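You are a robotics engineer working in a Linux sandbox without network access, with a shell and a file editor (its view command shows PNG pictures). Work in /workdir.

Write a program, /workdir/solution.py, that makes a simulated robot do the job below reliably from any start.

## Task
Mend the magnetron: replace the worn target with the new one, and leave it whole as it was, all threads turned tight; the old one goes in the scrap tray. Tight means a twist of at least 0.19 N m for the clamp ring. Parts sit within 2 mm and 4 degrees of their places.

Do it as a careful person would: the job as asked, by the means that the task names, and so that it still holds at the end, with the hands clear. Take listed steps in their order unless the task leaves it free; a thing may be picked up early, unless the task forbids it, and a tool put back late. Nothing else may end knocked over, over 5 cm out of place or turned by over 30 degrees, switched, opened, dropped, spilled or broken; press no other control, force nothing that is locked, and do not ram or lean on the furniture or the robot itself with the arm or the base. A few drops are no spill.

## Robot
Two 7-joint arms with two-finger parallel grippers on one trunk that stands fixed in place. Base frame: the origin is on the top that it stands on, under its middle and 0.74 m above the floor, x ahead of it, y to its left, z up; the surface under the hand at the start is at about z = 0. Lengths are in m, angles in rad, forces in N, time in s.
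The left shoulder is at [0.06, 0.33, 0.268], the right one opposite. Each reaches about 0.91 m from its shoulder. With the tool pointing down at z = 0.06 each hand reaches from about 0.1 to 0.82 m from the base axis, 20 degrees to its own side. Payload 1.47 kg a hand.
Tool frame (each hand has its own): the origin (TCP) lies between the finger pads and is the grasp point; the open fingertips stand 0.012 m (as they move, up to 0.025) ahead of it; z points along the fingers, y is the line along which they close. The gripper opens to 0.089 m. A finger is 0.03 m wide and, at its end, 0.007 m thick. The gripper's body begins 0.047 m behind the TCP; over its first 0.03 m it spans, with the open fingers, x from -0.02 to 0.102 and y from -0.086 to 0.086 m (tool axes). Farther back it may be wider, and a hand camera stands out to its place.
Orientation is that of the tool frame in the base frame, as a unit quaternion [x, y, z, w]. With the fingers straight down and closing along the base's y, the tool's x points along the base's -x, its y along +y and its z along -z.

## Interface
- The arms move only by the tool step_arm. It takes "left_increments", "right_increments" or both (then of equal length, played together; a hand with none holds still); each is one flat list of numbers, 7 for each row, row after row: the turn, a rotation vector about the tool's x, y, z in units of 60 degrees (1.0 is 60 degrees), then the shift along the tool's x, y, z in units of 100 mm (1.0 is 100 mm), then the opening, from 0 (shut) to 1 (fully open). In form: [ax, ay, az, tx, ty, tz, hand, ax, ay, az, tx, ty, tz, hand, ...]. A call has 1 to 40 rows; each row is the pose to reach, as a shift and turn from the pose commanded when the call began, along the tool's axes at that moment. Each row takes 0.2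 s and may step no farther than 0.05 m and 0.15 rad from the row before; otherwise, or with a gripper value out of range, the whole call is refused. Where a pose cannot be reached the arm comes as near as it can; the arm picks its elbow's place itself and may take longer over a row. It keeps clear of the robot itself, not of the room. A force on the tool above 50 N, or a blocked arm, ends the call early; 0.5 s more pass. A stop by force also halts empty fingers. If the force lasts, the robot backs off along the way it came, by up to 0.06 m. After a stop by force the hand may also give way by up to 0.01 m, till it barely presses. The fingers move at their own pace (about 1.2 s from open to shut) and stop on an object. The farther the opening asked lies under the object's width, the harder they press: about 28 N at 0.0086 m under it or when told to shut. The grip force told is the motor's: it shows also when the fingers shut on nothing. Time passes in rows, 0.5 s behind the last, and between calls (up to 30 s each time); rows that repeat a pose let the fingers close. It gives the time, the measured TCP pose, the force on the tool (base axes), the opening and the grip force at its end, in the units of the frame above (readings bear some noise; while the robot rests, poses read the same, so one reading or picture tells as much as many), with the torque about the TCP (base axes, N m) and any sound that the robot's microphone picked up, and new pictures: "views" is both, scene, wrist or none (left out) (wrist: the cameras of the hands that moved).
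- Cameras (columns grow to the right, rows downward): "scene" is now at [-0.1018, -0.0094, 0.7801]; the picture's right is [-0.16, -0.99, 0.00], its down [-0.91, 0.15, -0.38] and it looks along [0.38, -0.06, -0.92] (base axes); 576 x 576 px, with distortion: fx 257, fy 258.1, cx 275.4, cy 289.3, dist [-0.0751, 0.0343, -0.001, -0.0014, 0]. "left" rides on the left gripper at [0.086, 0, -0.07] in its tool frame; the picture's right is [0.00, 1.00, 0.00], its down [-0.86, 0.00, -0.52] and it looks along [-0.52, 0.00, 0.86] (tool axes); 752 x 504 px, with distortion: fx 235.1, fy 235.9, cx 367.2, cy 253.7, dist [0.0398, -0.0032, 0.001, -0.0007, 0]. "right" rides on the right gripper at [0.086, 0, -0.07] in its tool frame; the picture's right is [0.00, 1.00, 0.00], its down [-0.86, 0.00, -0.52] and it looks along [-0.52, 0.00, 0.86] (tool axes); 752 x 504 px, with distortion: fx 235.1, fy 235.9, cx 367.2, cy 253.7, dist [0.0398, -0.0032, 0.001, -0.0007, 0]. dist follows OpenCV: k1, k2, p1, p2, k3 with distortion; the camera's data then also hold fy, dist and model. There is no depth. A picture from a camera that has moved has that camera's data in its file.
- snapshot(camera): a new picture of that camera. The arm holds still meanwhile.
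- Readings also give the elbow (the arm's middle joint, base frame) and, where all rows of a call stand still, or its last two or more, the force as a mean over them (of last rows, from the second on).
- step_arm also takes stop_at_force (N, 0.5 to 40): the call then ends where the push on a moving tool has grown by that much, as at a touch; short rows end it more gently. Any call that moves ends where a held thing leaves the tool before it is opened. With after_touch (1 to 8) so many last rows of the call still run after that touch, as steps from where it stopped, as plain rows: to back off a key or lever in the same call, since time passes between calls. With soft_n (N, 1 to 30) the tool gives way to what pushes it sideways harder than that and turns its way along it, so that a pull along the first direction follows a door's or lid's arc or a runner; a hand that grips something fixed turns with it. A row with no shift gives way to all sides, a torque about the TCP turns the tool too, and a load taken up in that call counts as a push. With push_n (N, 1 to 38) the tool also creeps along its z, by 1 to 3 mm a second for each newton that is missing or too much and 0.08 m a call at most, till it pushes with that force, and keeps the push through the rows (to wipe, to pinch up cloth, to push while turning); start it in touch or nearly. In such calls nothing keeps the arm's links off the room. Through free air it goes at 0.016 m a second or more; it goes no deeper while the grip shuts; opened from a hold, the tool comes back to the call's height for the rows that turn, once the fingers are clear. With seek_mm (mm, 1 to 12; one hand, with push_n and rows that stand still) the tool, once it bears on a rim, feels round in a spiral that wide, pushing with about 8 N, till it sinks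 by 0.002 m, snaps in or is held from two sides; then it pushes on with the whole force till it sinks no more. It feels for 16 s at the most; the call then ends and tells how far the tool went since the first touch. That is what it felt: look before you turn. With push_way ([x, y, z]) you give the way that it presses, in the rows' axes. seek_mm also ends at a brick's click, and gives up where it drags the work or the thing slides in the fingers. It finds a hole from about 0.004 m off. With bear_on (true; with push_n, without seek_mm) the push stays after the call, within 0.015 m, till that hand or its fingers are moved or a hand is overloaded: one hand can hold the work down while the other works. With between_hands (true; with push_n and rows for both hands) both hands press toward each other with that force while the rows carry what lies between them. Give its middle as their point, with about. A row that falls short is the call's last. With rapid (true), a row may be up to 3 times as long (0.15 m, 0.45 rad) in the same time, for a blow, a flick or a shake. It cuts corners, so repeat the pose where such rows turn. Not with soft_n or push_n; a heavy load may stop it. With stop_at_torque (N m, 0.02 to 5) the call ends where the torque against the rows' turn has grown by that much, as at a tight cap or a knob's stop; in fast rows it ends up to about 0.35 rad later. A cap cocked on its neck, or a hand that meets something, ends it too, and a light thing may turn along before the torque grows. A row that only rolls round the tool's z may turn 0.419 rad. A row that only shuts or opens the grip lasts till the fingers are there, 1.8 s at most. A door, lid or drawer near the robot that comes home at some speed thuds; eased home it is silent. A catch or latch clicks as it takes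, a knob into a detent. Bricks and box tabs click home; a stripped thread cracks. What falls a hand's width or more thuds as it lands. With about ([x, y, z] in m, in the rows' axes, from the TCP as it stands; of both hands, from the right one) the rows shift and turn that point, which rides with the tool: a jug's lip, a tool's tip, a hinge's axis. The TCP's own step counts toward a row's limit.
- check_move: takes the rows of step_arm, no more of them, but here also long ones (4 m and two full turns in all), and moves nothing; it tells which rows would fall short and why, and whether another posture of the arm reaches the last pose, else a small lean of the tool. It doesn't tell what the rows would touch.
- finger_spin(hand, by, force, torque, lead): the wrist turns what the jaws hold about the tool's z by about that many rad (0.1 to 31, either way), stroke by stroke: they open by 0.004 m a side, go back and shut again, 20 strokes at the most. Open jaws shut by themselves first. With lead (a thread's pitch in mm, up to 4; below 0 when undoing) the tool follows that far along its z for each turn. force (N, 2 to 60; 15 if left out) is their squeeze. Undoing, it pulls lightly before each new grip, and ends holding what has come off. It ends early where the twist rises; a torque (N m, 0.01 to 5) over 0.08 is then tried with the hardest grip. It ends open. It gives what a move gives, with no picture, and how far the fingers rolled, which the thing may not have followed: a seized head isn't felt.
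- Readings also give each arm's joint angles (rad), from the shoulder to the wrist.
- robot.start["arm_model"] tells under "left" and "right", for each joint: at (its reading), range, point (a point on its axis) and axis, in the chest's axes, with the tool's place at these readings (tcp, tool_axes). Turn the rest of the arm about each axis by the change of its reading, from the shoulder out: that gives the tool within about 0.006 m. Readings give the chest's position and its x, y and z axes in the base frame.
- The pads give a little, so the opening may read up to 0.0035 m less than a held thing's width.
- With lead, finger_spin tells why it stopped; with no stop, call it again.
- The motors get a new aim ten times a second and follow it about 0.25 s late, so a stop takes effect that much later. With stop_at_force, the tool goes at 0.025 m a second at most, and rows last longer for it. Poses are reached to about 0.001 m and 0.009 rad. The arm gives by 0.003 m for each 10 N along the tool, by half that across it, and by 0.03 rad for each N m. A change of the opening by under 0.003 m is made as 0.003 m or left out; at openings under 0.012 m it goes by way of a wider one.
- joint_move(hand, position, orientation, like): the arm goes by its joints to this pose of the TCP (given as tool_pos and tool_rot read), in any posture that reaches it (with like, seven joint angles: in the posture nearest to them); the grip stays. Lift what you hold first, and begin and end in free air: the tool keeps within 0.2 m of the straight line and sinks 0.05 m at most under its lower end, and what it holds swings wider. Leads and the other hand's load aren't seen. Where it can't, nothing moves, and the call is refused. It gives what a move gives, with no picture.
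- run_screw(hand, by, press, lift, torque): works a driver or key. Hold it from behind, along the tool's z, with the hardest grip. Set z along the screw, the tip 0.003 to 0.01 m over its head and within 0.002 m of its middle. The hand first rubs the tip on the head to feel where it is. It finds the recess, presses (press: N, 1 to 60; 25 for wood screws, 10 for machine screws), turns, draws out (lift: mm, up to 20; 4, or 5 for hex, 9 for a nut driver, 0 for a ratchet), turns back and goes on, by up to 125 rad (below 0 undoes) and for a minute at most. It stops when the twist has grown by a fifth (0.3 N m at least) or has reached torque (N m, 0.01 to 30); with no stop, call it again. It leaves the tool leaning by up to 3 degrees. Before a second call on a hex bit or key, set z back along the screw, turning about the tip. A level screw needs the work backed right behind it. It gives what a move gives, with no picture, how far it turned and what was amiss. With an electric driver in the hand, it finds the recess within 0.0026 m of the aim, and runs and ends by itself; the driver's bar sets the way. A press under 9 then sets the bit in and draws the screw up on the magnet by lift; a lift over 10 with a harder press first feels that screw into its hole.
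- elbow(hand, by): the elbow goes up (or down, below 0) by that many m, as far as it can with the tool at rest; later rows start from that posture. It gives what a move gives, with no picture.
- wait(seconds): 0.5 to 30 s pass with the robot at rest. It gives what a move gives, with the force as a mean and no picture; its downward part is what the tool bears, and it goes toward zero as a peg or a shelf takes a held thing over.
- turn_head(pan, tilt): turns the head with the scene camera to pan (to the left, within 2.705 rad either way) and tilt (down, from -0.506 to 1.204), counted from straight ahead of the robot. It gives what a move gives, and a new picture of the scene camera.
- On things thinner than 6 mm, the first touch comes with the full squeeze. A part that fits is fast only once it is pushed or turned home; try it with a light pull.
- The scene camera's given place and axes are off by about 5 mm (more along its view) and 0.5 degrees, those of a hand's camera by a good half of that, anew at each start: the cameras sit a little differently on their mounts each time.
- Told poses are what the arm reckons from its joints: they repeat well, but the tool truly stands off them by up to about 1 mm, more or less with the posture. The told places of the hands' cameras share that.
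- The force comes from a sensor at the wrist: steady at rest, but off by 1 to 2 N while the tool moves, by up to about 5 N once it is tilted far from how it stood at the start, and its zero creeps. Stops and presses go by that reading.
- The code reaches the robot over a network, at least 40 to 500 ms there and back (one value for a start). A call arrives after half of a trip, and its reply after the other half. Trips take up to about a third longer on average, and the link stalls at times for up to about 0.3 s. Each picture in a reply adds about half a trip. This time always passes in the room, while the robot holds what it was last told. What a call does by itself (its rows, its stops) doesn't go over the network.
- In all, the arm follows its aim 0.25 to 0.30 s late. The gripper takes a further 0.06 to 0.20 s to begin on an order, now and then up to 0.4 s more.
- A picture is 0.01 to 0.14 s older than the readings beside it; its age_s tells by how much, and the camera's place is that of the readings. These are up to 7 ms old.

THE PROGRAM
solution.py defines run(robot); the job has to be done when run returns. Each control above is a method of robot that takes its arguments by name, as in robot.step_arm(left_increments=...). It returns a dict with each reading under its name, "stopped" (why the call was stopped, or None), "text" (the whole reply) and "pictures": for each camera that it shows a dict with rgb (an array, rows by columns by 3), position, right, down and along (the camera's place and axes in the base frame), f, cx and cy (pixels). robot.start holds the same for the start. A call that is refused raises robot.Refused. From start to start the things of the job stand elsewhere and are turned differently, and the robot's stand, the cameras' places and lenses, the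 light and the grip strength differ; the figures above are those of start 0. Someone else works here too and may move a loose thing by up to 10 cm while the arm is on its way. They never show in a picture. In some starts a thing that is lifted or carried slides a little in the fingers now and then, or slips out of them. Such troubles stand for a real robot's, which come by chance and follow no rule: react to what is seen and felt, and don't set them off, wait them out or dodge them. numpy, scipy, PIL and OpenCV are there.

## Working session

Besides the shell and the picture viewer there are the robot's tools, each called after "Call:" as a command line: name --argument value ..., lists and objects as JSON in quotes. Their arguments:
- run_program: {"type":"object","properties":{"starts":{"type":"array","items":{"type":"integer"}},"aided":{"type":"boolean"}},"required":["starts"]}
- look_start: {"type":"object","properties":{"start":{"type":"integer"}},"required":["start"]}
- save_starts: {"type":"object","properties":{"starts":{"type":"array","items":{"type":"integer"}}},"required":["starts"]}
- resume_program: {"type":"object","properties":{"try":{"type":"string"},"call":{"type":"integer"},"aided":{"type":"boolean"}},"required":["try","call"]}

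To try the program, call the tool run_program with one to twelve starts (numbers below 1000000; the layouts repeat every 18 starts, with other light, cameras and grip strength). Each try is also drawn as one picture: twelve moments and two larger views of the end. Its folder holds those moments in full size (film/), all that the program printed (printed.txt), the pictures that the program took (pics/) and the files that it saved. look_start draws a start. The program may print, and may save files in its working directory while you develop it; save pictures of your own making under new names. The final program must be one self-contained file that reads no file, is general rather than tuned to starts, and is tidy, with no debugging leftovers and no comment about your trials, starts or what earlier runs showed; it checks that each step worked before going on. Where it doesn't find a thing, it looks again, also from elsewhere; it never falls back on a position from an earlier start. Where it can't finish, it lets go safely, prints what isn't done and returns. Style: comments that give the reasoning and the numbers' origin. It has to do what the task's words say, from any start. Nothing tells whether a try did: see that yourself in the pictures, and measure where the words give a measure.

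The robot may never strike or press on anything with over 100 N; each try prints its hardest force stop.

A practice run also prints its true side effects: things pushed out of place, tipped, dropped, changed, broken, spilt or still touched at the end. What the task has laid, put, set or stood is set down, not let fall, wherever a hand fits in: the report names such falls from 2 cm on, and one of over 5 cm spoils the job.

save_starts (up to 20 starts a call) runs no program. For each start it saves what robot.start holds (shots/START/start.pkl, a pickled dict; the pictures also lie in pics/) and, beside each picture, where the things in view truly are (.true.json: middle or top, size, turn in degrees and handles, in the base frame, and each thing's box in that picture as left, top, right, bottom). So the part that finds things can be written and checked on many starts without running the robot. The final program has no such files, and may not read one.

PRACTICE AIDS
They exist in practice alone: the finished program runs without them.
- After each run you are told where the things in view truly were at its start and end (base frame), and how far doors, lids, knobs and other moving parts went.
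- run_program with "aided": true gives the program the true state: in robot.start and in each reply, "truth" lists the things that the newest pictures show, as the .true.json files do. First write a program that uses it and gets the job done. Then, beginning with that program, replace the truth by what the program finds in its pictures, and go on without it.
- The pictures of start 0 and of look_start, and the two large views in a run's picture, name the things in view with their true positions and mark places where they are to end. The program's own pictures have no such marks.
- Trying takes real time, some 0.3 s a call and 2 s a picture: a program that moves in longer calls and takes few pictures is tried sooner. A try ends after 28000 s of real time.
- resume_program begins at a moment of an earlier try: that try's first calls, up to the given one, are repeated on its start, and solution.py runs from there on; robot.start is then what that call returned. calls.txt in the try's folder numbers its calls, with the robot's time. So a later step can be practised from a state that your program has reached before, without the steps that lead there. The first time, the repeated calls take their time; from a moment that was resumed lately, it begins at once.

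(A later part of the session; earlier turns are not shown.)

```bash
cd /workdir && sed -n 227,530p runs/041_start7019/log.txt | grep -v "      check" | cut -c1-230
```

```text
== [('shield', ''), ('clamp ring', ''), ('worn target', 'm'), ('new target', '')]
      #196 t=419.6 r [ 360.3 -329.8  419.1] e [ 0.3  0.2 -0.9] yaw 0 tilt [-0.   0.2] F [ 0.8 -0.2  1.5] Tz 0.0 op 0.0655 0.0  J [ 1.03 -0.74 -0.58  1.96 -0.39  1.81  0.48] E [   0. -486.  514.]
      #197 t=421.8 r [ 366.9 -330.   438. ] e [0. 0. 0.] yaw 0 tilt [ 0.1 -0.1] F [0.4 0.  1. ] Tz 0.0 op 0.0655 0.1 {'swing': [-0.003, -0.499, 0.002, 1.899, 0.0, 1.738, -0.002]} J [-0.   -0.5   0.    1.9   0.    1.74 -0.  ] E [ -
      #198 t=424.8 r [ 234.7 -671.9  384.9] e [0. 0. 0.] yaw -63 tilt [ 0.3 -0. ] F [0.6 0.  1. ] Tz 0.0 op 0.0655 0.1 {'swing': [-1.121, -0.302, 0.016, 1.901, 0.009, 1.539, -0.005]} J [-1.12 -0.3   0.02  1.9   0.01  1.54 -0.  ] E
      #199 t=426.9 r [-247.4 -768.4  331.2] e [0. 0. 0.] yaw -125 tilt [ 0.4 -0. ] F [0.9 0.  1.2] Tz -0.01 op 0.0655 0.0 {'swing': [-2.121, 0.204, -0.073, 1.492, 0.019, 1.449, -0.016]} J [-2.12  0.2  -0.07  1.49  0.02  1.45 -0.02
      #200 t=429.9 l [233.1 673.7 384.3] e [0. 0. 0.] yaw 63 tilt [ 0.1 -0.1] F [ 0.4 -0.6 -0.2] Tz -0.02 op 0.0888 0.0 {'swing': [-1.126, -0.297, 0.017, 1.897, 0.007, 1.543, -0.007]} J [-1.13 -0.3   0.02  1.9   0.01  1.54 -0.01] 
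      #201 t=432.9 l [366.4 330.5 438.2] e [0. 0. 0.] yaw 0 tilt [0.2 0.1] F [ 0.  -0.6  0.2] Tz -0.02 op 0.0888 0.2 {'swing': [0.0, -0.501, 0.0, 1.901, -0.002, 1.738, 0.0]} J [ 0.   -0.5   0.    1.9  -0.    1.74  0.  ] E [-35. 33
      #202 t=435.0 l [234.   78.5 438.8] e [0. 0. 0.] yaw -55 tilt [ 0.1 -0.1] F [ 0.2 -0.5  0.2] Tz -0.02 op 0.0888 0.2 {'swing': [0.929, -0.501, 0.024, 1.899, 0.012, 1.742, -0.016]} J [ 0.93 -0.5   0.02  1.9   0.01  1.74 -0.02] 
      #203 t=436.2 l [234.5  78.8 438.6] e [ 0.5  0.3 -0.2] yaw -55 tilt [ 0.  -0.2] F [ 0.4 -0.7  0.3] Tz -0.02 op 0.0559 0.0  J [ 0.93 -0.5   0.02  1.9   0.01  1.74 -0.02] E [  2. 405. 550.]
   plan left cost 2.2 [150.3 199.4 145.3] [-30.   0.   0.] width 0.0374 True
      #207 t=439.3 l [150.5 199.5 205. ] e [ 0.2  0.1 -0.3] yaw -30 tilt [-0.  -0.1] F [ 0.  -1.1  0.2] Tz -0.01 op 0.0559 0.0  J [ 0.82 -1.28  0.1   2.93  0.1   1.49  0.32] E [-125.  521.  401.]
      #208 t=442.0 l [150.5 199.6 158. ] e [0.2 0.2 0.2] yaw -30 tilt [-0.1  0. ] F [-0.1 -0.4  0.3] Tz -0.02 op 0.0559 0.1 {'stop_at_force': 6} J [ 0.85 -1.31  0.11  3.07  0.11  1.38  0.34] E [-122.  528.  395.]
      #209 t=443.0 l [150.6 199.6 158.4] e [0.3 0.2 0.6] yaw -30 tilt [-0.1 -0.1] F [ 0.2 -0.6  0. ] Tz -0.02 op 0.0559 0.1 {'stop_at_force': 6} J [ 0.85 -1.31  0.11  3.07  0.11  1.38  0.33] E [-122.  528.  395.]
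      #210 t=444.6 l [150.8 199.5 145. ] e [ 0.5  0.1 -0.3] yaw -30 tilt [-0.1  0. ] F [ 0.1 -0.8  0.2] Tz -0.01 op 0.0559 0.0 {'stop_at_force': 5} J [ 0.86 -1.3   0.12  3.1   0.12  1.34  0.33] E [-121.  529.  396.]
      #211 t=446.6 l [150.9 199.4 145.3] e [ 0.6 -0.  -0. ] yaw -30 tilt [-0.1 -0.1] F [ 0.2 -0.9  0.5] Tz -0.01 op 0.0375 27.2  J [ 0.85 -1.3   0.12  3.1   0.12  1.34  0.34] E [-122.  528.  396.]
      #212 t=448.6 l [150.5 199.7 161.2] e [ 0.2  0.3 -0.1] yaw -30 tilt [-0.1 -0.1] F [-0.1 -0.5 -0.5] Tz -0.02 op 0.0375 27.0  J [ 0.84 -1.31  0.11  3.06  0.11  1.39  0.33] E [-123.  527.  395.] HELD worn target [-0.6 -0.1 22.2]
FAULT worn target at [227.8 404.8 106.3]
      #215 t=452.1 l [206.2 456.6  92.2] e [-0.1  0.4  0.5] yaw 30 tilt [ 0.2 -0.2] F [ 0.2 -0.7  0.3] Tz -0.01 op 0.0455 0.0  J [-0.34 -1.   -0.56  3.12 -0.54  1.01  0.17] E [-158.  283.  465.] HELD worn target [-81.1  21.7  73.2
!! TROUBLE Lost('the worn target slipped out of the fingers') TRUE@0 [0.147, 0.397, 0.019] yaw -60.0 tilt 40
      #216 t=453.3 l [207.  456.4  91.6] e [ 0.8 -0.2 -0.6] yaw 30 tilt [0.1 0.4] F [ 0.1 -0.7 -0.1] Tz -0.02 op 0.0575 0.0  J [-0.33 -1.   -0.54  3.13 -0.55  1.    0.18] E [-158.  283.  465.]
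      #217 t=455.4 l [206.8 455.5 162.2] e [ 0.6 -1.1  0. ] yaw 30 tilt [0.2 0.4] F [ 0.1 -0.3  0.3] Tz -0.03 op 0.0575 0.0  J [-0.26 -1.16 -0.43  2.98 -0.41  1.3   0.19] E [-186.  286.  430.]
      #219 t=458.6 l [361.2 327.8 419. ] e [ 1.2 -2.2 -1. ] yaw -0 tilt [0.1 0.5] F [ 0.  -0.2  0.1] Tz -0.02 op 0.0575 0.0  J [ 0.21 -0.55 -0.13  1.98 -0.08  1.7   0.09] E [-44. 359. 546.]
      #220 t=459.8 l [366.7 330.1 439. ] e [0. 0. 0.] yaw 0 tilt [0. 0.] F [-0.1 -0.8  0.1] Tz -0.03 op 0.0575 0.0 {'swing': [0.002, -0.497, -0.002, 1.895, 0.0, 1.744, 0.0]} J [ 0.   -0.5  -0.    1.9   0.    1.74  0.  ] E [-33. 33
== [('shield', ''), ('clamp ring', ''), ('worn target', 'l'), ('new target', '')]
      #222 t=461.3 l [360.  330.  420.5] e [0.  0.  0.5] yaw 0 tilt [0. 0.] F [-0.2 -0.5  0.2] Tz 0.0 op 0.0575 0.0  J [ 0.   -0.54 -0.    1.98  0.    1.7   0.  ] E [-46. 330. 546.]
      #223 t=462.5 l [366.6 330.4 438.6] e [0. 0. 0.] yaw 0 tilt [-0.1 -0.1] F [ 0.2 -0.6 -0.3] Tz -0.01 op 0.0575 0.0 {'swing': [0.003, -0.497, -0.003, 1.895, 0.0, 1.744, 0.0]} J [ 0.   -0.5  -0.    1.9   0.    1.74  0.  ] E [-33
      #224 t=465.0 l [234.5 673.5 384.4] e [0. 0. 0.] yaw 63 tilt [-0.1  0.1] F [-0.1 -0.4 -0.1] Tz -0.02 op 0.0575 0.2 {'swing': [-1.131, -0.298, 0.024, 1.899, 0.005, 1.539, -0.007]} J [-1.13 -0.3   0.02  1.9   0.    1.54 -0.01] 
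      #225 t=467.1 l [-247.8  768.8  330.1] e [0. 0. 0.] yaw 125 tilt [-0.1 -0.1] F [ 0.1 -0.6 -0.2] Tz -0.01 op 0.0575 0.0 {'swing': [-2.124, 0.202, -0.066, 1.497, 0.012, 1.442, -0.01]} J [-2.12  0.2  -0.07  1.5   0.01  1.44 -0.0
      #226 turn_head {'pan': 0.0, 'tilt': 1.2}
   guesses [] TRUE@0 [0.153, 0.397, 0.018] yaw -56.0 tilt 31
      #227 t=471.8 r [ 233.5 -674.   384.4] e [0. 0. 0.] yaw -63 tilt [0.2 0. ] F [0.6 0.1 1.3] Tz -0.01 op 0.0655 0.2 {'swing': [-1.131, -0.297, 0.021, 1.895, 0.007, 1.543, -0.009]} J [-1.13 -0.3   0.02  1.9   0.01  1.54 -0.01] E
      #228 t=474.9 r [ 366.5 -330.7  438.2] e [0. 0. 0.] yaw -0 tilt [ 0.1 -0.1] F [0.5 0.5 1.1] Tz 0.0 op 0.0655 0.1 {'swing': [-0.007, -0.499, 0.003, 1.901, 0.0, 1.74, 0.0]} J [-0.01 -0.5   0.    1.9   0.    1.74  0.  ] E [ -34.
      #229 t=477.4 r [115.7 -29.5 438.5] e [0. 0. 0.] yaw 79 tilt [-0.1 -0.1] F [0.4 0.  1.3] Tz 0.0 op 0.0655 0.0 {'swing': [1.34, -0.499, 0.03, 1.899, 0.016, 1.745, -0.017]} J [ 1.34 -0.5   0.03  1.9   0.02  1.74 -0.02] E [  37.
      #230 t=478.6 r [116.1 -29.5 438.7] e [0.4 0.  0.2] yaw 79 tilt [ 0.1 -0.1] F [0.2 0.  1.4] Tz -0.01 op 0.0888 0.1  J [ 1.34 -0.5   0.03  1.9   0.01  1.74 -0.02] E [  37. -421.  550.]
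      #234 t=480.5 r [116.1 -29.5 438.7] e [0.4 0.  0.2] yaw 79 tilt [ 0.1 -0.1] F [0.4 0.2 1.7] Tz 0.0 op 0.0888 0.1  J [ 1.34 -0.5   0.03  1.9   0.01  1.74 -0.02] E [  37. -421.  550.]
      #239 t=485.5 r [ 360.1 -329.5  419.9] e [ 0.1  0.5 -0.1] yaw -0 tilt [-0.1  0. ] F [0.7 0.3 1.1] Tz 0.0 op 0.0888 0.1  J [ 0.79 -0.65 -0.47  1.97 -0.28  1.76  0.35] E [ -21. -447.  530.]
      #240 t=488.2 r [ 366.1 -330.2  438.6] e [0. 0. 0.] yaw 0 tilt [0. 0.] F [0.4 0.4 1. ] Tz -0.01 op 0.0888 0.0 {'swing': [0.005, -0.497, -0.003, 1.897, -0.002, 1.744, 0.002]} J [ 0.   -0.5  -0.    1.9  -0.    1.74  0.  ] E [ -
      #241 t=490.5 r [ 233.8 -673.2  384.1] e [0. 0. 0.] yaw -63 tilt [0.2 0.1] F [0.4 0.2 0.9] Tz 0.0 op 0.0888 0.0 {'swing': [-1.126, -0.298, 0.017, 1.899, 0.009, 1.539, -0.009]} J [-1.13 -0.3   0.02  1.9   0.01  1.54 -0.01] E [
      #242 t=492.6 r [-248.5 -768.9  330. ] e [0. 0. 0.] yaw -125 tilt [ 0.1 -0.2] F [0.3 0.1 1.2] Tz -0.01 op 0.0888 0.1 {'swing': [-2.112, 0.202, -0.084, 1.499, 0.021, 1.44, -0.014]} J [-2.11  0.2  -0.08  1.5   0.02  1.44 -0.01]
      #243 t=495.5 l [233.6 673.6 384.5] e [0. 0. 0.] yaw 63 tilt [0.2 0.1] F [-0.1 -0.8  0. ] Tz -0.02 op 0.0575 0.0 {'swing': [-1.138, -0.3, 0.028, 1.901, 0.01, 1.538, -0.014]} J [-1.14 -0.3   0.03  1.9   0.01  1.54 -0.01] E [ 4
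      #244 t=498.5 l [366.4 329.5 438.4] e [0. 0. 0.] yaw 0 tilt [0.1 0. ] F [ 0.  -0.8 -0.2] Tz -0.01 op 0.0575 0.0 {'swing': [-0.003, -0.499, 0.003, 1.899, 0.002, 1.74, 0.005]} J [-0.   -0.5   0.    1.9   0.    1.74  0.  ] E [-3
      #245 t=500.4 l [291.4 531.1 438. ] e [0. 0. 0.] yaw 41 tilt [ 0.3 -0. ] F [ 0.4 -1.2  0.1] Tz -0.01 op 0.0575 0.0 {'swing': [-0.688, -0.501, -0.019, 1.902, -0.007, 1.737, 0.003]} J [-0.69 -0.5  -0.02  1.9  -0.01  1.74  0.  ]
      #246 t=501.7 l [291.7 530.7 438. ] e [ 0.3 -0.4  0. ] yaw 41 tilt [0.2 0.1] F [ 0.3 -0.9  0. ] Tz -0.01 op 0.0888 0.1  J [-0.69 -0.5  -0.02  1.9  -0.01  1.74  0.01] E [-14. 271. 550.]
      #248 t=504.3 l [206.3 456.4 199.8] e [ 0.3  0.  -0.2] yaw 30 tilt [0.2 0.1] F [ 0.3 -0.5  0.2] Tz -0.01 op 0.0888 0.1  J [-0.65 -1.08 -0.06  2.89 -0.05  1.33 -0.14] E [-129.  191.  451.]
      #249 t=505.3 l [206.3 456.2 200.1] e [ 0.3 -0.2  0.1] yaw 30 tilt [0.1 0.1] F [ 0.1 -0.7  0.4] Tz -0.01 op 0.0888 0.1 {'views': 'wrist'} J [-0.65 -1.09 -0.05  2.89 -0.05  1.33 -0.14] E [-129.  191.  451.]
   guesses [([150.2, 392.1, 5.0], 0.76, 1), ([158.4, 386.7, 18.7], 0.39, 0), ([148.0, 393.3, 18.7], 0.35, 0), ([140.5, -40.0, 5.0], 0.34, 1)] TRUE@0 [0.153, 0.397, 0.018] yaw -56.0 tilt 31
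      #251 t=508.8 l [360.3 329.3 419.7] e [ 0.3 -0.7 -0.3] yaw 0 tilt [-0.   0.2] F [ 0.2 -0.5  0.1] Tz -0.02 op 0.0888 0.0  J [-0.36 -0.56  0.23  1.98  0.12  1.71 -0.14] E [-41. 279. 543.]
      #252 t=510.2 l [366.5 329.6 438. ] e [0. 0. 0.] yaw 0 tilt [0.1 0.2] F [ 0.3 -0.7 -0.1] Tz -0.02 op 0.0888 0.1 {'swing': [0.003, -0.499, 0.0, 1.899, -0.002, 1.74, 0.005]} J [ 0.   -0.5   0.    1.9  -0.    1.74  0.  ] E [-34.
      #253 t=512.6 l [234.1 672.7 384.3] e [0. 0. 0.] yaw 63 tilt [0.1 0.2] F [ 0.6 -0.6  0.1] Tz -0.01 op 0.0888 0.0 {'swing': [-1.122, -0.302, 0.017, 1.901, 0.005, 1.539, -0.005]} J [-1.12 -0.3   0.02  1.9   0.    1.54 -0.  ] E 
      #254 t=514.8 l [-247.8  768.2  330.2] e [0. 0. 0.] yaw 125 tilt [0.1 0.1] F [ 0.1 -0.8  0. ] Tz -0.01 op 0.0888 0.0 {'swing': [-2.121, 0.199, -0.072, 1.503, 0.016, 1.438, -0.009]} J [-2.12  0.2  -0.07  1.5   0.02  1.44 -0.01
      #255 t=517.0 r [ 234.4 -672.2  384.9] e [0. 0. 0.] yaw -63 tilt [ 0.2 -0.1] F [0.5 0.1 1.4] Tz -0.01 op 0.0888 0.1 {'swing': [-1.136, -0.302, 0.028, 1.901, 0.01, 1.541, -0.012]} J [-1.14 -0.3   0.03  1.9   0.01  1.54 -0.01] 
      #256 t=519.3 r [ 366.4 -329.9  438.3] e [0. 0. 0.] yaw 0 tilt [ 0.1 -0.2] F [0.4 1.1 1.3] Tz -0.01 op 0.0888 0.2 {'swing': [0.002, -0.501, 0.002, 1.901, -0.003, 1.74, 0.0]} J [ 0.   -0.5   0.    1.9  -0.    1.74  0.  ] E [ -
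      #257 t=521.9 r [111.2 -28.1 438.1] e [0. 0. 0.] yaw 80 tilt [-0.1 -0.1] F [0.9 0.4 0.9] Tz -0.01 op 0.0888 0.0 {'swing': [1.346, -0.497, 0.035, 1.897, 0.019, 1.744, -0.019]} J [ 1.35 -0.5   0.04  1.9   0.02  1.74 -0.02] E [ 
      #258 t=523.1 r [110.7 -28.2 438. ] e [-0.5 -0.1 -0.1] yaw 80 tilt [-0.2 -0.1] F [0.8 0.7 1. ] Tz 0.0 op 0.0888 0.1  J [ 1.35 -0.5   0.04  1.9   0.02  1.74 -0.02] E [  37. -421.  550.]
      #262 t=525.2 r [110.7 -28.2 438. ] e [-0.5 -0.1 -0.1] yaw 80 tilt [-0.2 -0.1] F [0.8 0.9 0.9] Tz 0.0 op 0.0888 0.0  J [ 1.35 -0.5   0.04  1.9   0.02  1.74 -0.02] E [  37. -421.  550.]
      #266 t=527.3 r [110.7 -28.2 438. ] e [-0.5 -0.1 -0.1] yaw 80 tilt [-0.2 -0.1] F [0.8 0.7 1.1] Tz 0.0 op 0.0888 0.0  J [ 1.35 -0.5   0.04  1.9   0.02  1.74 -0.02] E [  37. -421.  550.]
      #270 t=529.3 r [110.7 -28.2 438. ] e [-0.5 -0.1 -0.1] yaw 80 tilt [-0.2 -0.1] F [0.8 0.7 1. ] Tz 0.0 op 0.0888 0.0  J [ 1.35 -0.5   0.04  1.9   0.02  1.74 -0.02] E [  37. -421.  550.]
      #274 t=531.3 r [110.7 -28.2 438. ] e [-0.5 -0.1 -0.1] yaw 80 tilt [-0.2 -0.1] F [0.8 0.6 1.3] Tz 0.0 op 0.0888 0.1  J [ 1.35 -0.5   0.04  1.9   0.02  1.74 -0.02] E [  37. -421.  550.]
      #279 t=536.3 r [ 359.7 -329.2  419.9] e [-0.3  0.8 -0.1] yaw 0 tilt [0.2 0.2] F [0.6 0.9 1.3] Tz -0.01 op 0.0888 0.0  J [ 0.81 -0.66 -0.48  1.97 -0.29  1.76  0.36] E [ -21. -450.  528.]
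      #280 t=539.0 r [ 366.2 -330.1  438.4] e [0. 0. 0.] yaw 0 tilt [ 0.  -0.3] F [0.5 0.6 1.2] Tz 0.0 op 0.0888 0.2 {'swing': [0.005, -0.499, -0.002, 1.899, -0.005, 1.742, 0.0]} J [ 0.   -0.5  -0.    1.9  -0.    1.74  0.  ] E [ -
      #281 t=541.3 r [ 233.6 -673.7  384.5] e [0. 0. 0.] yaw -63 tilt [-0.1  0.1] F [0.9 0.2 1.5] Tz -0.01 op 0.0888 0.1 {'swing': [-1.126, -0.297, 0.019, 1.895, 0.005, 1.543, -0.009]} J [-1.13 -0.3   0.02  1.9   0.    1.54 -0.01]
      #282 t=543.6 r [-248.5 -769.   330.8] e [0. 0. 0.] yaw -125 tilt [0.3 0. ] F [0.3 0.  1. ] Tz -0.01 op 0.0888 0.0 {'swing': [-2.107, 0.209, -0.089, 1.487, 0.023, 1.45, -0.012]} J [-2.11  0.21 -0.09  1.49  0.02  1.45 -0.01] E
      #283 t=546.5 l [233.8 673.7 384.5] e [0. 0. 0.] yaw 63 tilt [ 0.2 -0. ] F [ 0.  -0.5  0. ] Tz -0.02 op 0.0888 0.1 {'swing': [-1.134, -0.297, 0.024, 1.897, 0.01, 1.543, -0.01]} J [-1.13 -0.3   0.02  1.9   0.01  1.54 -0.01] E 
      #284 t=549.6 l [366.3 330.3 438.7] e [0. 0. 0.] yaw 0 tilt [0.2 0. ] F [ 0.  -0.4  0. ] Tz -0.01 op 0.0888 0.1 {'swing': [0.002, -0.501, -0.002, 1.901, -0.002, 1.74, 0.003]} J [ 0.   -0.5  -0.    1.9  -0.    1.74  0.  ] E [-
      #285 t=552.1 l [312.2 503.4 438. ] e [0. 0. 0.] yaw 35 tilt [0.2 0.2] F [ 0.3 -0.5  0.1] Tz -0.01 op 0.0888 0.1 {'swing': [-0.604, -0.503, 0.002, 1.904, 0.0, 1.737, 0.002]} J [-0.6  -0.5   0.    1.9   0.    1.74  0.  ] E [-1
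      #286 t=554.1 l [312.2 503.5 437.8] e [ 0.   0.1 -0.2] yaw 35 tilt [0.2 0.2] F [ 0.1 -0.9  0.2] Tz -0.01 op 0.0888 0.2  J [-0.6  -0.5   0.    1.9   0.    1.74  0.  ] E [-18. 276. 550.]
      #288 t=558.0 l [210.  391.7  85. ] e [-0.2 -0.4  0. ] yaw -0 tilt [-0.  -0.2] F [ 0.1 -0.8  0.3] Tz -0.02 op 0.0888 0.1  J [ 0.32 -1.63 -1.06  3.16 -1.05  1.62  0.33] E [-205.  465.  277.]
      #289 t=559.0 l [209.9 392.2  85.2] e [-0.3  0.1  0.2] yaw -0 tilt [-0.1 -0.1] F [ 0.  -0.8  0.1] Tz -0.02 op 0.0888 0.0 {'views': 'wrist'} J [ 0.32 -1.63 -1.05  3.16 -1.05  1.62  0.33] E [-205.  465.  277.]
   sight worn target 0.77 [152.8 395.6  16. ] tilt 16 to -29 TRUE@0 [0.153, 0.397, 0.018] yaw -56.0 tilt 31
== [('shield', ''), ('clamp ring', ''), ('worn target', 'a'), ('new target', '')]
      #291 t=563.2 l [360.2 329.5 420.4] e [ 0.2 -0.5  0.4] yaw -0 tilt [-0.1 -0.1] F [ 0.4 -0.3 -0.1] Tz -0.02 op 0.0888 0.0  J [ 1.15 -0.79 -0.62  1.95 -0.44  1.85  0.55] E [ 16. 505. 505.]
      #292 t=565.5 l [366.8 330.4 437.7] e [0. 0. 0.] yaw 0 tilt [0.2 0. ] F [ 0.1 -0.8  0.1] Tz -0.01 op 0.0888 0.1 {'swing': [0.0, -0.501, -0.002, 1.902, 0.0, 1.737, 0.003]} J [ 0.   -0.5  -0.    1.9   0.    1.74  0.  ] E [-35. 
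      #293 t=568.5 l [234.7 672.4 384.4] e [0. 0. 0.] yaw 63 tilt [0.3 0. ] F [-0.1 -0.6  0.2] Tz -0.01 op 0.0888 0.0 {'swing': [-1.127, -0.302, 0.021, 1.901, 0.01, 1.539, -0.009]} J [-1.13 -0.3   0.02  1.9   0.01  1.54 -0.01] E [
      #294 t=571.4 l [-244.9  769.8  330.6] e [0. 0. 0.] yaw 125 tilt [ 0.  -0.2] F [ 0.2 -0.3  0.1] Tz -0.01 op 0.0888 0.0 {'swing': [-2.128, 0.202, -0.056, 1.496, 0.012, 1.447, -0.007]} J [-2.13  0.2  -0.06  1.5   0.01  1.45 -0.
      #295 t=573.6 r [ 235.  -672.9  385. ] e [0. 0. 0.] yaw -63 tilt [-0.1 -0.1] F [0.4 0.1 0.9] Tz 0.0 op 0.0888 0.1 {'swing': [-1.129, -0.298, 0.026, 1.897, 0.005, 1.543, -0.009]} J [-1.13 -0.3   0.03  1.9   0.    1.54 -0.01] E
      #296 t=576.1 r [ 366.1 -329.9  438.4] e [0. 0. 0.] yaw 0 tilt [ 0.1 -0.3] F [0.  0.7 1.3] Tz 0.0 op 0.0888 0.0 {'swing': [0.005, -0.501, 0.0, 1.901, -0.005, 1.74, 0.002]} J [ 0.   -0.5   0.    1.9  -0.    1.74  0.  ] E [ -35
< truncated lines 77-118 >
... 1.35 -0.5   0.04  1.9   0.02  1.74 -0.02] E [  37. -422.  550.]
      #365 t=644.3 r [ 360.2 -331.1  420.1] e [ 0.2 -1.1  0.1] yaw 0 tilt [-0.   0.1] F [0.5 0.6 2. ] Tz 0.0 op 0.0676 0.0  J [ 0.81 -0.66 -0.48  1.97 -0.29  1.76  0.36] E [ -21. -450.  528.]
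      #366 t=646.2 r [ 366.6 -330.7  437.9] e [0. 0. 0.] yaw -0 tilt [0.2 0.1] F [0.2 0.5 1.7] Tz -0.01 op 0.0676 0.0 {'swing': [0.0, -0.501, -0.003, 1.901, 0.0, 1.738, 0.0]} J [ 0.   -0.5  -0.    1.9   0.    1.74  0.  ] E [ -34. 
== [('shield', ''), ('clamp ring', ''), ('worn target', 'la'), ('new target', '')]
      #368 t=647.7 r [ 360.2 -330.8  420.4] e [ 0.2 -0.8  0.4] yaw -0 tilt [0.3 0.1] F [0.2 0.6 2.1] Tz -0.01 op 0.0676 0.0  J [ 0.   -0.55 -0.    1.99  0.    1.7   0.  ] E [ -47. -331.  546.]
      #369 t=648.8 r [ 366.  -330.8  437.6] e [0. 0. 0.] yaw -0 tilt [0.2 0.1] F [0.6 0.7 1.7] Tz 0.0 op 0.0676 0.1 {'swing': [0.003, -0.503, -0.005, 1.904, 0.0, 1.737, 0.002]} J [ 0.   -0.5  -0.    1.9   0.    1.74  0.  ] E [ -35
      #370 t=651.8 r [ 235.4 -672.1  384.3] e [0. 0. 0.] yaw -63 tilt [ 0.1 -0.2] F [0.5 0.6 1.5] Tz 0.01 op 0.0676 0.1 {'swing': [-1.121, -0.302, 0.019, 1.902, 0.005, 1.538, -0.005]} J [-1.12 -0.3   0.02  1.9   0.    1.54 -0.  ] 
      #371 t=654.8 r [-244.8 -769.8  331.1] e [0. 0. 0.] yaw -125 tilt [-0.1  0.1] F [0.2 0.7 1.7] Tz -0.01 op 0.0676 0.0 {'swing': [-2.122, 0.201, -0.063, 1.499, 0.01, 1.443, -0.003]} J [-2.12  0.2  -0.06  1.5   0.01  1.44 -0.  ]
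      #372 turn_head {'pan': 0.0, 'tilt': 1.2}
   guesses [([189.3, 414.4, 18.7], 0.25, 0)] TRUE@0 [0.153, 0.397, 0.018] yaw -56.0 tilt 31
      #373 t=659.4 r [ 234.4 -673.5  384.4] e [0. 0. 0.] yaw -63 tilt [-0.1 -0.1] F [0.6 0.2 1.7] Tz 0.0 op 0.0676 0.0 {'swing': [-1.131, -0.298, 0.024, 1.899, 0.007, 1.539, -0.007]} J [-1.13 -0.3   0.02  1.9   0.01  1.54 -0.01] E
      #374 t=661.7 r [ 366.1 -330.5  438.3] e [0. 0. 0.] yaw -0 tilt [ 0.1 -0.3] F [0.  1.  1.7] Tz 0.0 op 0.0676 0.1 {'swing': [0.0, -0.501, 0.002, 1.901, -0.003, 1.74, 0.002]} J [ 0.   -0.5   0.    1.9  -0.    1.74  0.  ] E [ -3
      #375 t=665.0 r [112.4 -28.6 438.1] e [0. 0. 0.] yaw 80 tilt [-0.2 -0.1] F [0.3 0.7 1.5] Tz -0.01 op 0.0676 0.0 {'swing': [1.349, -0.499, 0.03, 1.899, 0.017, 1.744, -0.017]} J [ 1.35 -0.5   0.03  1.9   0.02  1.74 -0.02] E [  
      #376 t=666.2 r [112.3 -28.6 438. ] e [-0.1  0.  -0.1] yaw 80 tilt [-0.2 -0.1] F [0.3 0.8 1.6] Tz -0.01 op 0.0888 0.1  J [ 1.35 -0.5   0.03  1.9   0.02  1.74 -0.02] E [  38. -422.  550.]
      #380 t=668.1 r [112.3 -28.6 438. ] e [-0.1  0.  -0.1] yaw 80 tilt [-0.2 -0.1] F [0.5 0.5 1.4] Tz -0.01 op 0.0888 0.1  J [ 1.35 -0.5   0.03  1.9   0.02  1.74 -0.02] E [  38. -422.  550.]
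      #384 t=670.1 r [112.3 -28.6 438. ] e [-0.1  0.  -0.1] yaw 80 tilt [-0.2 -0.1] F [0.6 0.7 1.5] Tz -0.01 op 0.0888 0.1  J [ 1.35 -0.5   0.03  1.9   0.02  1.74 -0.02] E [  38. -422.  550.]
      #388 t=672.0 r [112.3 -28.6 438. ] e [-0.1  0.  -0.1] yaw 80 tilt [-0.2 -0.1] F [0.6 0.7 1.4] Tz -0.01 op 0.0888 0.1  J [ 1.35 -0.5   0.03  1.9   0.02  1.74 -0.02] E [  38. -422.  550.]
      #393 t=677.0 r [ 359.2 -329.5  420.6] e [-0.8  0.5  0.6] yaw 0 tilt [0.1 0.1] F [0.6 1.  1.6] Tz -0.01 op 0.0888 0.0  J [ 0.81 -0.66 -0.48  1.97 -0.29  1.76  0.36] E [ -21. -450.  528.]
      #394 t=679.0 r [ 366.2 -329.2  438.4] e [0. 0. 0.] yaw -0 tilt [0.2 0.1] F [0.  0.6 1.5] Tz -0.01 op 0.0888 0.0 {'swing': [-0.003, -0.503, 0.003, 1.901, 0.003, 1.738, 0.002]} J [-0.   -0.5   0.    1.9   0.    1.74  0.  ] E [
      #395 t=682.0 r [ 235.4 -672.7  384.5] e [0. 0. 0.] yaw -63 tilt [-0.2 -0. ] F [0.7 0.7 1.7] Tz -0.01 op 0.0888 0.1 {'swing': [-1.127, -0.297, 0.024, 1.897, 0.003, 1.543, -0.002]} J [-1.13 -0.3   0.02  1.9   0.    1.54 -0.  ]
      #396 t=684.3 r [-246.3 -768.9  331. ] e [0. 0. 0.] yaw -125 tilt [0.2 0.1] F [0.4 0.3 1.7] Tz -0.01 op 0.0888 0.0 {'swing': [-2.124, 0.202, -0.065, 1.494, 0.016, 1.447, -0.01]} J [-2.12  0.2  -0.06  1.49  0.02  1.45 -0.01] E
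      #397 t=687.2 l [234.5 673.2 384.6] e [0. 0. 0.] yaw 63 tilt [ 0.1 -0.1] F [ 0.4 -0.7  0.3] Tz -0.02 op 0.0557 0.0 {'swing': [-1.138, -0.297, 0.028, 1.895, 0.01, 1.543, -0.009]} J [-1.14 -0.3   0.03  1.9   0.01  1.54 -0.01] E
      #398 t=690.3 l [366.3 329.6 438.5] e [0. 0. 0.] yaw 0 tilt [0.1 0. ] F [ 0.1 -0.6  0.2] Tz -0.01 op 0.0557 0.1 {'swing': [-0.003, -0.501, 0.003, 1.899, 0.002, 1.74, 0.002]} J [-0.   -0.5   0.    1.9   0.    1.74  0.  ] E [-3
      #399 t=692.1 l [316.4 497.6 438.2] e [0. 0. 0.] yaw 33 tilt [0.2 0.1] F [ 0.1 -0.8 -0.4] Tz -0.01 op 0.0557 0.1 {'swing': [-0.595, -0.501, 0.009, 1.902, 0.005, 1.738, -0.005]} J [-0.6  -0.5   0.01  1.9   0.    1.74 -0.  ] E 
      #400 t=693.3 l [316.5 497.5 438.1] e [ 0.1 -0.1 -0.1] yaw 33 tilt [0.2 0.2] F [ 0.  -0.9 -0.4] Tz -0.01 op 0.0888 0.1  J [-0.59 -0.5   0.01  1.9   0.    1.74 -0.  ] E [-18. 277. 550.]
      #402 t=698.0 l [189.7 415.2  98.8] e [0.4 0.8 0.1] yaw 30 tilt [0. 0.] F [ 0.1 -0.7  0.1] Tz -0.02 op 0.0888 0.0  J [ 0.12 -1.68 -0.95  3.16 -0.95  1.67  0.65] E [-227.  408.  266.]
      #403 t=698.9 l [188.3 415.1  98.7] e [-1.   0.7 -0. ] yaw 30 tilt [0. 0.] F [ 0.2 -0.8 -0.1] Tz -0.02 op 0.0888 0.0 {'views': 'wrist'} J [ 0.11 -1.69 -0.95  3.16 -0.95  1.68  0.65] E [-228.  405.  264.]
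   sight worn target 0.49 [170.8 399.   23.4] tilt 22 to 126 TRUE@0 [0.153, 0.397, 0.018] yaw -56.0 tilt 31
== [('shield', ''), ('clamp ring', ''), ('worn target', 'a'), ('new target', '')]
      #405 t=703.2 l [360.1 330.2 420.5] e [0.1 0.2 0.5] yaw -0 tilt [ 0.1 -0.2] F [ 0.3 -0.9  0. ] Tz -0.02 op 0.0888 0.0  J [ 1.12 -0.78 -0.61  1.95 -0.43  1.84  0.54] E [ 11. 501. 507.]
      #406 t=705.4 l [366.1 330.5 439. ] e [0. 0. 0.] yaw -0 tilt [ 0.1 -0.1] F [ 0.3 -0.8  0.4] Tz -0.01 op 0.0888 0.1 {'swing': [0.003, -0.501, -0.003, 1.899, 0.0, 1.742, -0.002]} J [ 0.   -0.5  -0.    1.9   0.    1.74 -0.  ] E 
      #407 t=707.8 l [320.7 491.1 438.6] e [0. 0. 0.] yaw 32 tilt [ 0.3 -0. ] F [ 0.1 -0.8  0.1] Tz -0.01 op 0.0888 0.0 {'swing': [-0.536, -0.501, -0.012, 1.901, -0.005, 1.738, 0.007]} J [-0.54 -0.5  -0.01  1.9  -0.    1.74  0.01]
      #408 t=709.8 l [320.6 491.3 438.4] e [-0.1  0.2 -0.2] yaw 32 tilt [ 0.3 -0. ] F [ 0.1 -0.8 -0.1] Tz -0.01 op 0.0557 0.0  J [-0.54 -0.5  -0.01  1.9  -0.    1.74  0.  ] E [-22. 282. 550.]
   plan left cost 7.4 [175.6 395.5  32.8] [ 0. 14. 14.] width 0.0374 True
      #411 t=713.1 l [175.6 395.5  92.5] e [-0.  -0.  -0.3] yaw -0 tilt [-14.5   0. ] F [ 0.2 -0.4 -0.3] Tz -0.02 op 0.0557 0.0  J [-0.36 -0.97 -0.    3.13 -0.1   1.22 -0.32] E [-138.  256.  478.]
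      #412 t=714.1 l [175.8 396.   92.9] e [0.2 0.5 0.1] yaw 0 tilt [-13.9  -0. ] F [ 0.3 -0.6 -0.1] Tz -0.04 op 0.0557 0.2 {'views': 'wrist'} J [-0.36 -0.99 -0.01  3.14 -0.1   1.22 -0.32] E [-141.  254.  474.]
   sight worn target 0.78 [153.9 395.6  16.9] tilt 12 to -17 TRUE@0 [0.153, 0.397, 0.018] yaw -56.0 tilt 31
      #413 t=717.5 l [159.6 395.   54.5] e [ 0.2 -0.6 -0. ] yaw -0 tilt [-14.   -0.1] F [ 0.2 -1.   0.2] Tz -0.05 op 0.0557 0.1 {'stop_at_force': 6} J [ 0.3  -1.39 -1.12  3.16 -1.05  1.62  0.31] E [-198.  458.  343.]
      #414 t=718.5 l [159.7 395.3  54.7] e [ 0.3 -0.3  0.2] yaw -0 tilt [-14.1   0. ] F [ 0.3 -1.   0. ] Tz -0.05 op 0.0557 0.1 {'views': 'wrist'} J [ 0.3  -1.39 -1.12  3.16 -1.05  1.61  0.31] E [-198.  458.  344.]
   sight worn target 0.65 [152.  396.2  16.7] tilt 18 to 16 TRUE@0 [0.153, 0.397, 0.018] yaw -56.0 tilt 31
      #415 t=720.3 l [158.7 396.4  57.6] e [ 0.1  0.2 -0.2] yaw 0 tilt [-13.9  -0. ] F [ 0.4 -0.9  0.2] Tz -0.06 op 0.0557 0.1 {'stop_at_force': 6} J [ 0.28 -1.4  -1.1   3.16 -1.03  1.63  0.3 ] E [-200.  455.  340.]
      #416 t=722.9 l [158.4 396.3  32.9] e [-0.2  0.1  0.1] yaw 0 tilt [-14.2   0.2] F [ 0.3 -0.7  0.2] Tz -0.03 op 0.0557 0.0 {'stop_at_force': 5} J [ 0.38 -1.58 -1.4   3.16 -1.31  1.81  0.4 ] E [-194.  486.  275.]
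      #417 t=729.1 l [158.4 396.1  33. ] e [-0.2 -0.1  0.2] yaw 0 tilt [-14.2  -0. ] F [ 0.3 -0.6  0.1] Tz -0.04 op 0.0407 27.6  J [ 0.38 -1.58 -1.4   3.16 -1.3   1.81  0.4 ] E [-194.  485.  275.]
      #418 t=731.1 l [158.1 396.4  48.5] e [-0.5  0.2 -0.3] yaw 0 tilt [-14.1   0.1] F [ 0.5 -0.9 -1.7] Tz -0.06 op 0.0407 28.2  J [ 0.39 -1.61 -1.3   3.14 -1.2   1.84  0.41] E [-192.  488.  271.] HELD worn target [-1.1 -1.6 16.3]
FAULT worn target at [250.8 192.5 102.7]
      #426 t=735.9 l [299.3  86.1 115.6] e [-107.8  239.    26.6] yaw 25 tilt [-12.8  -5.7] F [ 0.2 -0.7 -0.3] Tz -0.03 op 0.0455 0.1  J [ 2.09 -0.87 -1.38  2.52 -0.72  1.07  1.72] E [213. 494. 464.] HELD worn target [  55.6 -128.
!! TROUBLE Lost('the worn target slipped out of the fingers') TRUE@0 [0.271, 0.216, 0.009] yaw 87.0 tilt 0
      #427 t=737.2 l [299.3  86.4 115.7] e [0.  0.3 0.1] yaw 25 tilt [-12.8  -6.4] F [ 0.3 -0.6  0. ] Tz -0.04 op 0.0575 0.1  J [ 2.08 -0.88 -1.38  2.53 -0.72  1.06  1.71] E [211. 497. 463.]
      #428 t=739.2 l [299.3  86.8 185.3] e [ 0.   0.7 -0.3] yaw 25 tilt [-12.8  -6.4] F [ 0.4 -1.   0.1] Tz -0.06 op 0.0575 0.2  J [ 2.01 -0.92 -1.17  2.44 -0.6   1.25  1.71] E [197. 509. 463.]
      #430 t=742.5 l [359.7 332.6 418.5] e [-0.3  2.6 -1.5] yaw -0 tilt [ 0.1 -0.5] F [ 0.1 -0.7 -0.1] Tz -0.03 op 0.0575 0.1  J [ 1.7  -1.14 -0.65  1.9  -0.72  2.14  0.94] E [124. 572. 429.]
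      #431 t=745.4 l [367.1 330.5 438.6] e [0. 0. 0.] yaw -0 tilt [ 0.1 -0.2] F [ 0.3 -0.7  0.4] Tz -0.03 op 0.0575 0.0 {'swing': [-0.003, -0.497, -0.002, 1.897, 0.003, 1.74, -0.003]} J [-0.   -0.5  -0.    1.9   0.    1.74 -0.  ] 
== [('shield', ''), ('clamp ring', ''), ('worn target', 'la'), ('new target', '')]
      #433 t=746.9 l [360.1 330.2 420.4] e [0.1 0.2 0.4] yaw -0 tilt [ 0.2 -0.2] F [ 0.  -0.7 -0.1] Tz -0.02 op 0.0575 0.1  J [-0.   -0.54 -0.    1.98  0.    1.7  -0.  ] E [-46. 330. 546.]
      #434 t=748.0 l [366.6 330.  438.1] e [0. 0. 0.] yaw -0 tilt [ 0.1 -0.2] F [ 0.3 -0.7 -0.3] Tz -0.03 op 0.0575 0.0 {'swing': [0.0, -0.499, -0.002, 1.901, 0.003, 1.738, -0.002]} J [ 0.   -0.5  -0.    1.9   0.    1.74 -0.  ] E 
      #435 t=750.4 l [234.4 673.3 384.5] e [0. 0. 0.] yaw 63 tilt [0.1 0.1] F [ 0.2 -0.6  0. ] Tz -0.02 op 0.0575 0.0 {'swing': [-1.133, -0.3, 0.024, 1.899, 0.009, 1.539, -0.009]} J [-1.13 -0.3   0.02  1.9   0.01  1.54 -0.01] E [ 
      #436 t=752.6 l [-247.6  768.5  330.7] e [0. 0. 0.] yaw 125 tilt [0.2 0.2] F [ 0.5 -0.5  0.1] Tz -0.01 op 0.0575 0.1 {'swing': [-2.112, 0.201, -0.084, 1.499, 0.023, 1.442, -0.014]} J [-2.11  0.2  -0.08  1.5   0.02  1.44 -0.01
      #437 turn_head {'pan': 0.0, 'tilt': 1.2}
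   guesses [([274.7, 210.5, 5.0], 0.67, 1), ([273.2, 214.9, 18.7], 0.4, 0)] TRUE@0 [0.271, 0.216, 0.009] yaw 87.0 tilt 0
      #438 t=757.4 r [ 233.4 -673.2  384.5] e [0. 0. 0.] yaw -63 tilt [ 0.  -0.2] F [0.3 0.5 1.7] Tz 0.0 op 0.0888 0.0 {'swing': [-1.134, -0.3, 0.024, 1.899, 0.007, 1.539, -0.009]} J [-1.13 -0.3   0.02  1.9   0.01  1.54 -0.01] E [
      #439 t=760.4 r [ 366.2 -330.8  437.9] e [0. 0. 0.] yaw 0 tilt [0.1 0. ] F [0.2 0.6 1.8] Tz -0.01 op 0.0888 0.1 {'swing': [0.003, -0.501, -0.003, 1.902, -0.002, 1.738, 0.0]} J [ 0.   -0.5  -0.    1.9  -0.    1.74  0.  ] E [ -
      #440 t=762.7 r [172.7 -45.6 438.4] e [0. 0. 0.] yaw 68 tilt [ 0.3 -0.1] F [0.2 0.3 2. ] Tz 0.0 op 0.0888 0.1 {'swing': [1.154, -0.501, 0.028, 1.901, 0.009, 1.74, -0.014]} J [ 1.15 -0.5   0.03  1.9   0.01  1.74 -0.01] E [  20
      #441 t=764.0 r [173.2 -45.9 438.2] e [ 0.5 -0.3 -0.2] yaw 68 tilt [0.3 0. ] F [0.5 0.3 1.9] Tz 0.0 op 0.0888 0.1  J [ 1.15 -0.5   0.03  1.9   0.01  1.74 -0.01] E [  20. -416.  550.]
      #443 t=767.4 r [275.3 210.2  85.1] e [ 0.6 -0.3  0.1] yaw 30 tilt [0. 0.] F [0.2 1.  2.3] Tz 0.0 op 0.0888 0.0  J [ 1.14  0.53  0.06  1.74 -0.04  0.87  0.7 ] E [ 138. -152.  494.]
      #444 t=768.4 r [274.9 209.5  84.9] e [ 0.2 -1.  -0.1] yaw 30 tilt [0.1 0. ] F [0.3 0.7 1.9] Tz 0.0 op 0.0888 0.1 {'views': 'wrist'} J [ 1.14  0.53  0.06  1.75 -0.04  0.86  0.7 ] E [ 138. -153.  494.]
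   sight worn target 0.79 [271.8 215.7   7.2] tilt 2 to -136 TRUE@0 [0.271, 0.216, 0.009] yaw 87.0 tilt 0
== [('shield', ''), ('clamp ring', ''), ('worn target', 'a'), ('new target', '')]
      #446 t=775.1 r [ 359.9 -329.6  419.7] e [-0.1  0.4 -0.3] yaw 0 tilt [0. 0.] F [0.5 1.1 2. ] Tz 0.0 op 0.0888 0.1  J [ 0.67 -0.62 -0.41  1.98 -0.24  1.74  0.29] E [ -29. -427.  535.]
      #447 t=776.8 r [ 366.3 -329.4  438.3] e [0. 0. 0.] yaw 0 tilt [0.1 0.1] F [0.3 1.  2.1] Tz -0.01 op 0.0888 0.1 {'swing': [0.002, -0.501, 0.0, 1.901, 0.0, 1.738, -0.002]} J [ 0.   -0.5   0.    1.9   0.    1.74 -0.  ] E [ -35.
      #448 t=779.9 r [170.5 -44.5 437.9] e [0. 0. 0.] yaw 69 tilt [-0.   0.3] F [0.3 0.9 1.6] Tz -0.01 op 0.0888 0.0 {'swing': [1.157, -0.503, 0.028, 1.902, 0.016, 1.738, -0.019]} J [ 1.16 -0.5   0.03  1.9   0.02  1.74 -0.02] E [ 
      #449 t=781.1 r [170.5 -44.5 437.8] e [ 0.   0.  -0.1] yaw 69 tilt [-0.   0.3] F [-0.1  0.9  2.3] Tz -0.01 op 0.0557 0.1  J [ 1.16 -0.5   0.03  1.9   0.02  1.74 -0.02] E [  20. -416.  550.]
   plan right cost 4.2 [277.6 215.2  27.3] [0. 0. 0.] width 0.0374 True
      #452 t=784.8 r [278.5 215.6  87.6] e [0.9 0.4 0.3] yaw 0 tilt [-0.2  0.1] F [0.3 0.8 1.8] Tz 0.0 op 0.0557 0.1  J [ 1.13  0.55  0.07  1.71 -0.04  0.88  1.22] E [ 141. -150.  491.]
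      #453 t=785.8 r [278.2 214.8  87.3] e [ 0.6 -0.4 -0. ] yaw 0 tilt [-0.1  0.2] F [0.3 0.6 1.8] Tz 0.0 op 0.0557 0.2 {'views': 'wrist'} J [ 1.13  0.55  0.07  1.72 -0.04  0.88  1.21] E [ 141. -151.  492.]
   sight worn target 0.77 [266.6 215.6   3.4] tilt 11 to -179 TRUE@0 [0.271, 0.216, 0.009] yaw 87.0 tilt 0
      #454 t=789.1 r [277.1 215.3  47. ] e [ 0.5 -0.3  0.2] yaw 0 tilt [-0.1  0.2] F [0.  0.9 1.7] Tz 0.0 op 0.0557 0.1 {'stop_at_force': 6} J [ 1.13  0.61  0.07  1.73 -0.05  0.8   1.22] E [ 147. -137.  478.]
      #455 t=790.1 r [276.9 215.5  46.9] e [ 0.3 -0.1  0.1] yaw -0 tilt [-0.1 -0.3] F [0.5 0.8 2. ] Tz 0.0 op 0.0557 0.0 {'views': 'wrist'} J [ 1.14  0.62  0.07  1.72 -0.05  0.81  1.23] E [ 146. -136.  476.]
   sight worn target 0.77 [271.6 215.7   7.7] tilt 1 to 162 TRUE@0 [0.271, 0.216, 0.009] yaw 87.0 tilt 0
      #456 t=791.9 r [276.8 216.2  43.6] e [0.8 0.5 2.9] yaw -0 tilt [-0.1 -0.5] F [1.1 0.  5.8] Tz 0.01 op 0.0559 1.1 {'stop_at_force': 6} J [ 1.14  0.63  0.07  1.72 -0.05  0.8   1.23] E [ 147. -134.  475.]
      #457 t=793.1 r [276.1 215.7  43.7] e [ 0.1 -0.  16.4] yaw -0 tilt [-0.1 -0.3] F [1.4 0.6 3.3] Tz 0.01 op 0.0559 0.5 {'stop_at_force': 5} J [ 1.14  0.62  0.07  1.72 -0.06  0.8   1.23] E [ 147. -135.  475.] stopped in row 2 (r
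!! TROUBLE Lost("the worn target can't be got at") TRUE@0 [0.271, 0.217, 0.009] yaw 87.0 tilt 0
      #458 t=794.8 r [275.3 215.   43.1] e [-0.7 -0.7  2.6] yaw -0 tilt [-0.1  0.2] F [0.4 0.5 1.8] Tz 0.0 op 0.0681 0.1  J [ 1.13  0.62  0.07  1.74 -0.05  0.78  1.23] E [ 146. -136.  477.]
      #459 t=796.9 r [275.1 215.  113.3] e [-0.9 -0.7  2.8] yaw -0 tilt [0.  0.2] F [0.5 0.8 1.5] Tz 0.0 op 0.0681 0.1  J [ 1.13  0.5   0.08  1.7  -0.04  0.94  1.23] E [ 137. -159.  499.]
```

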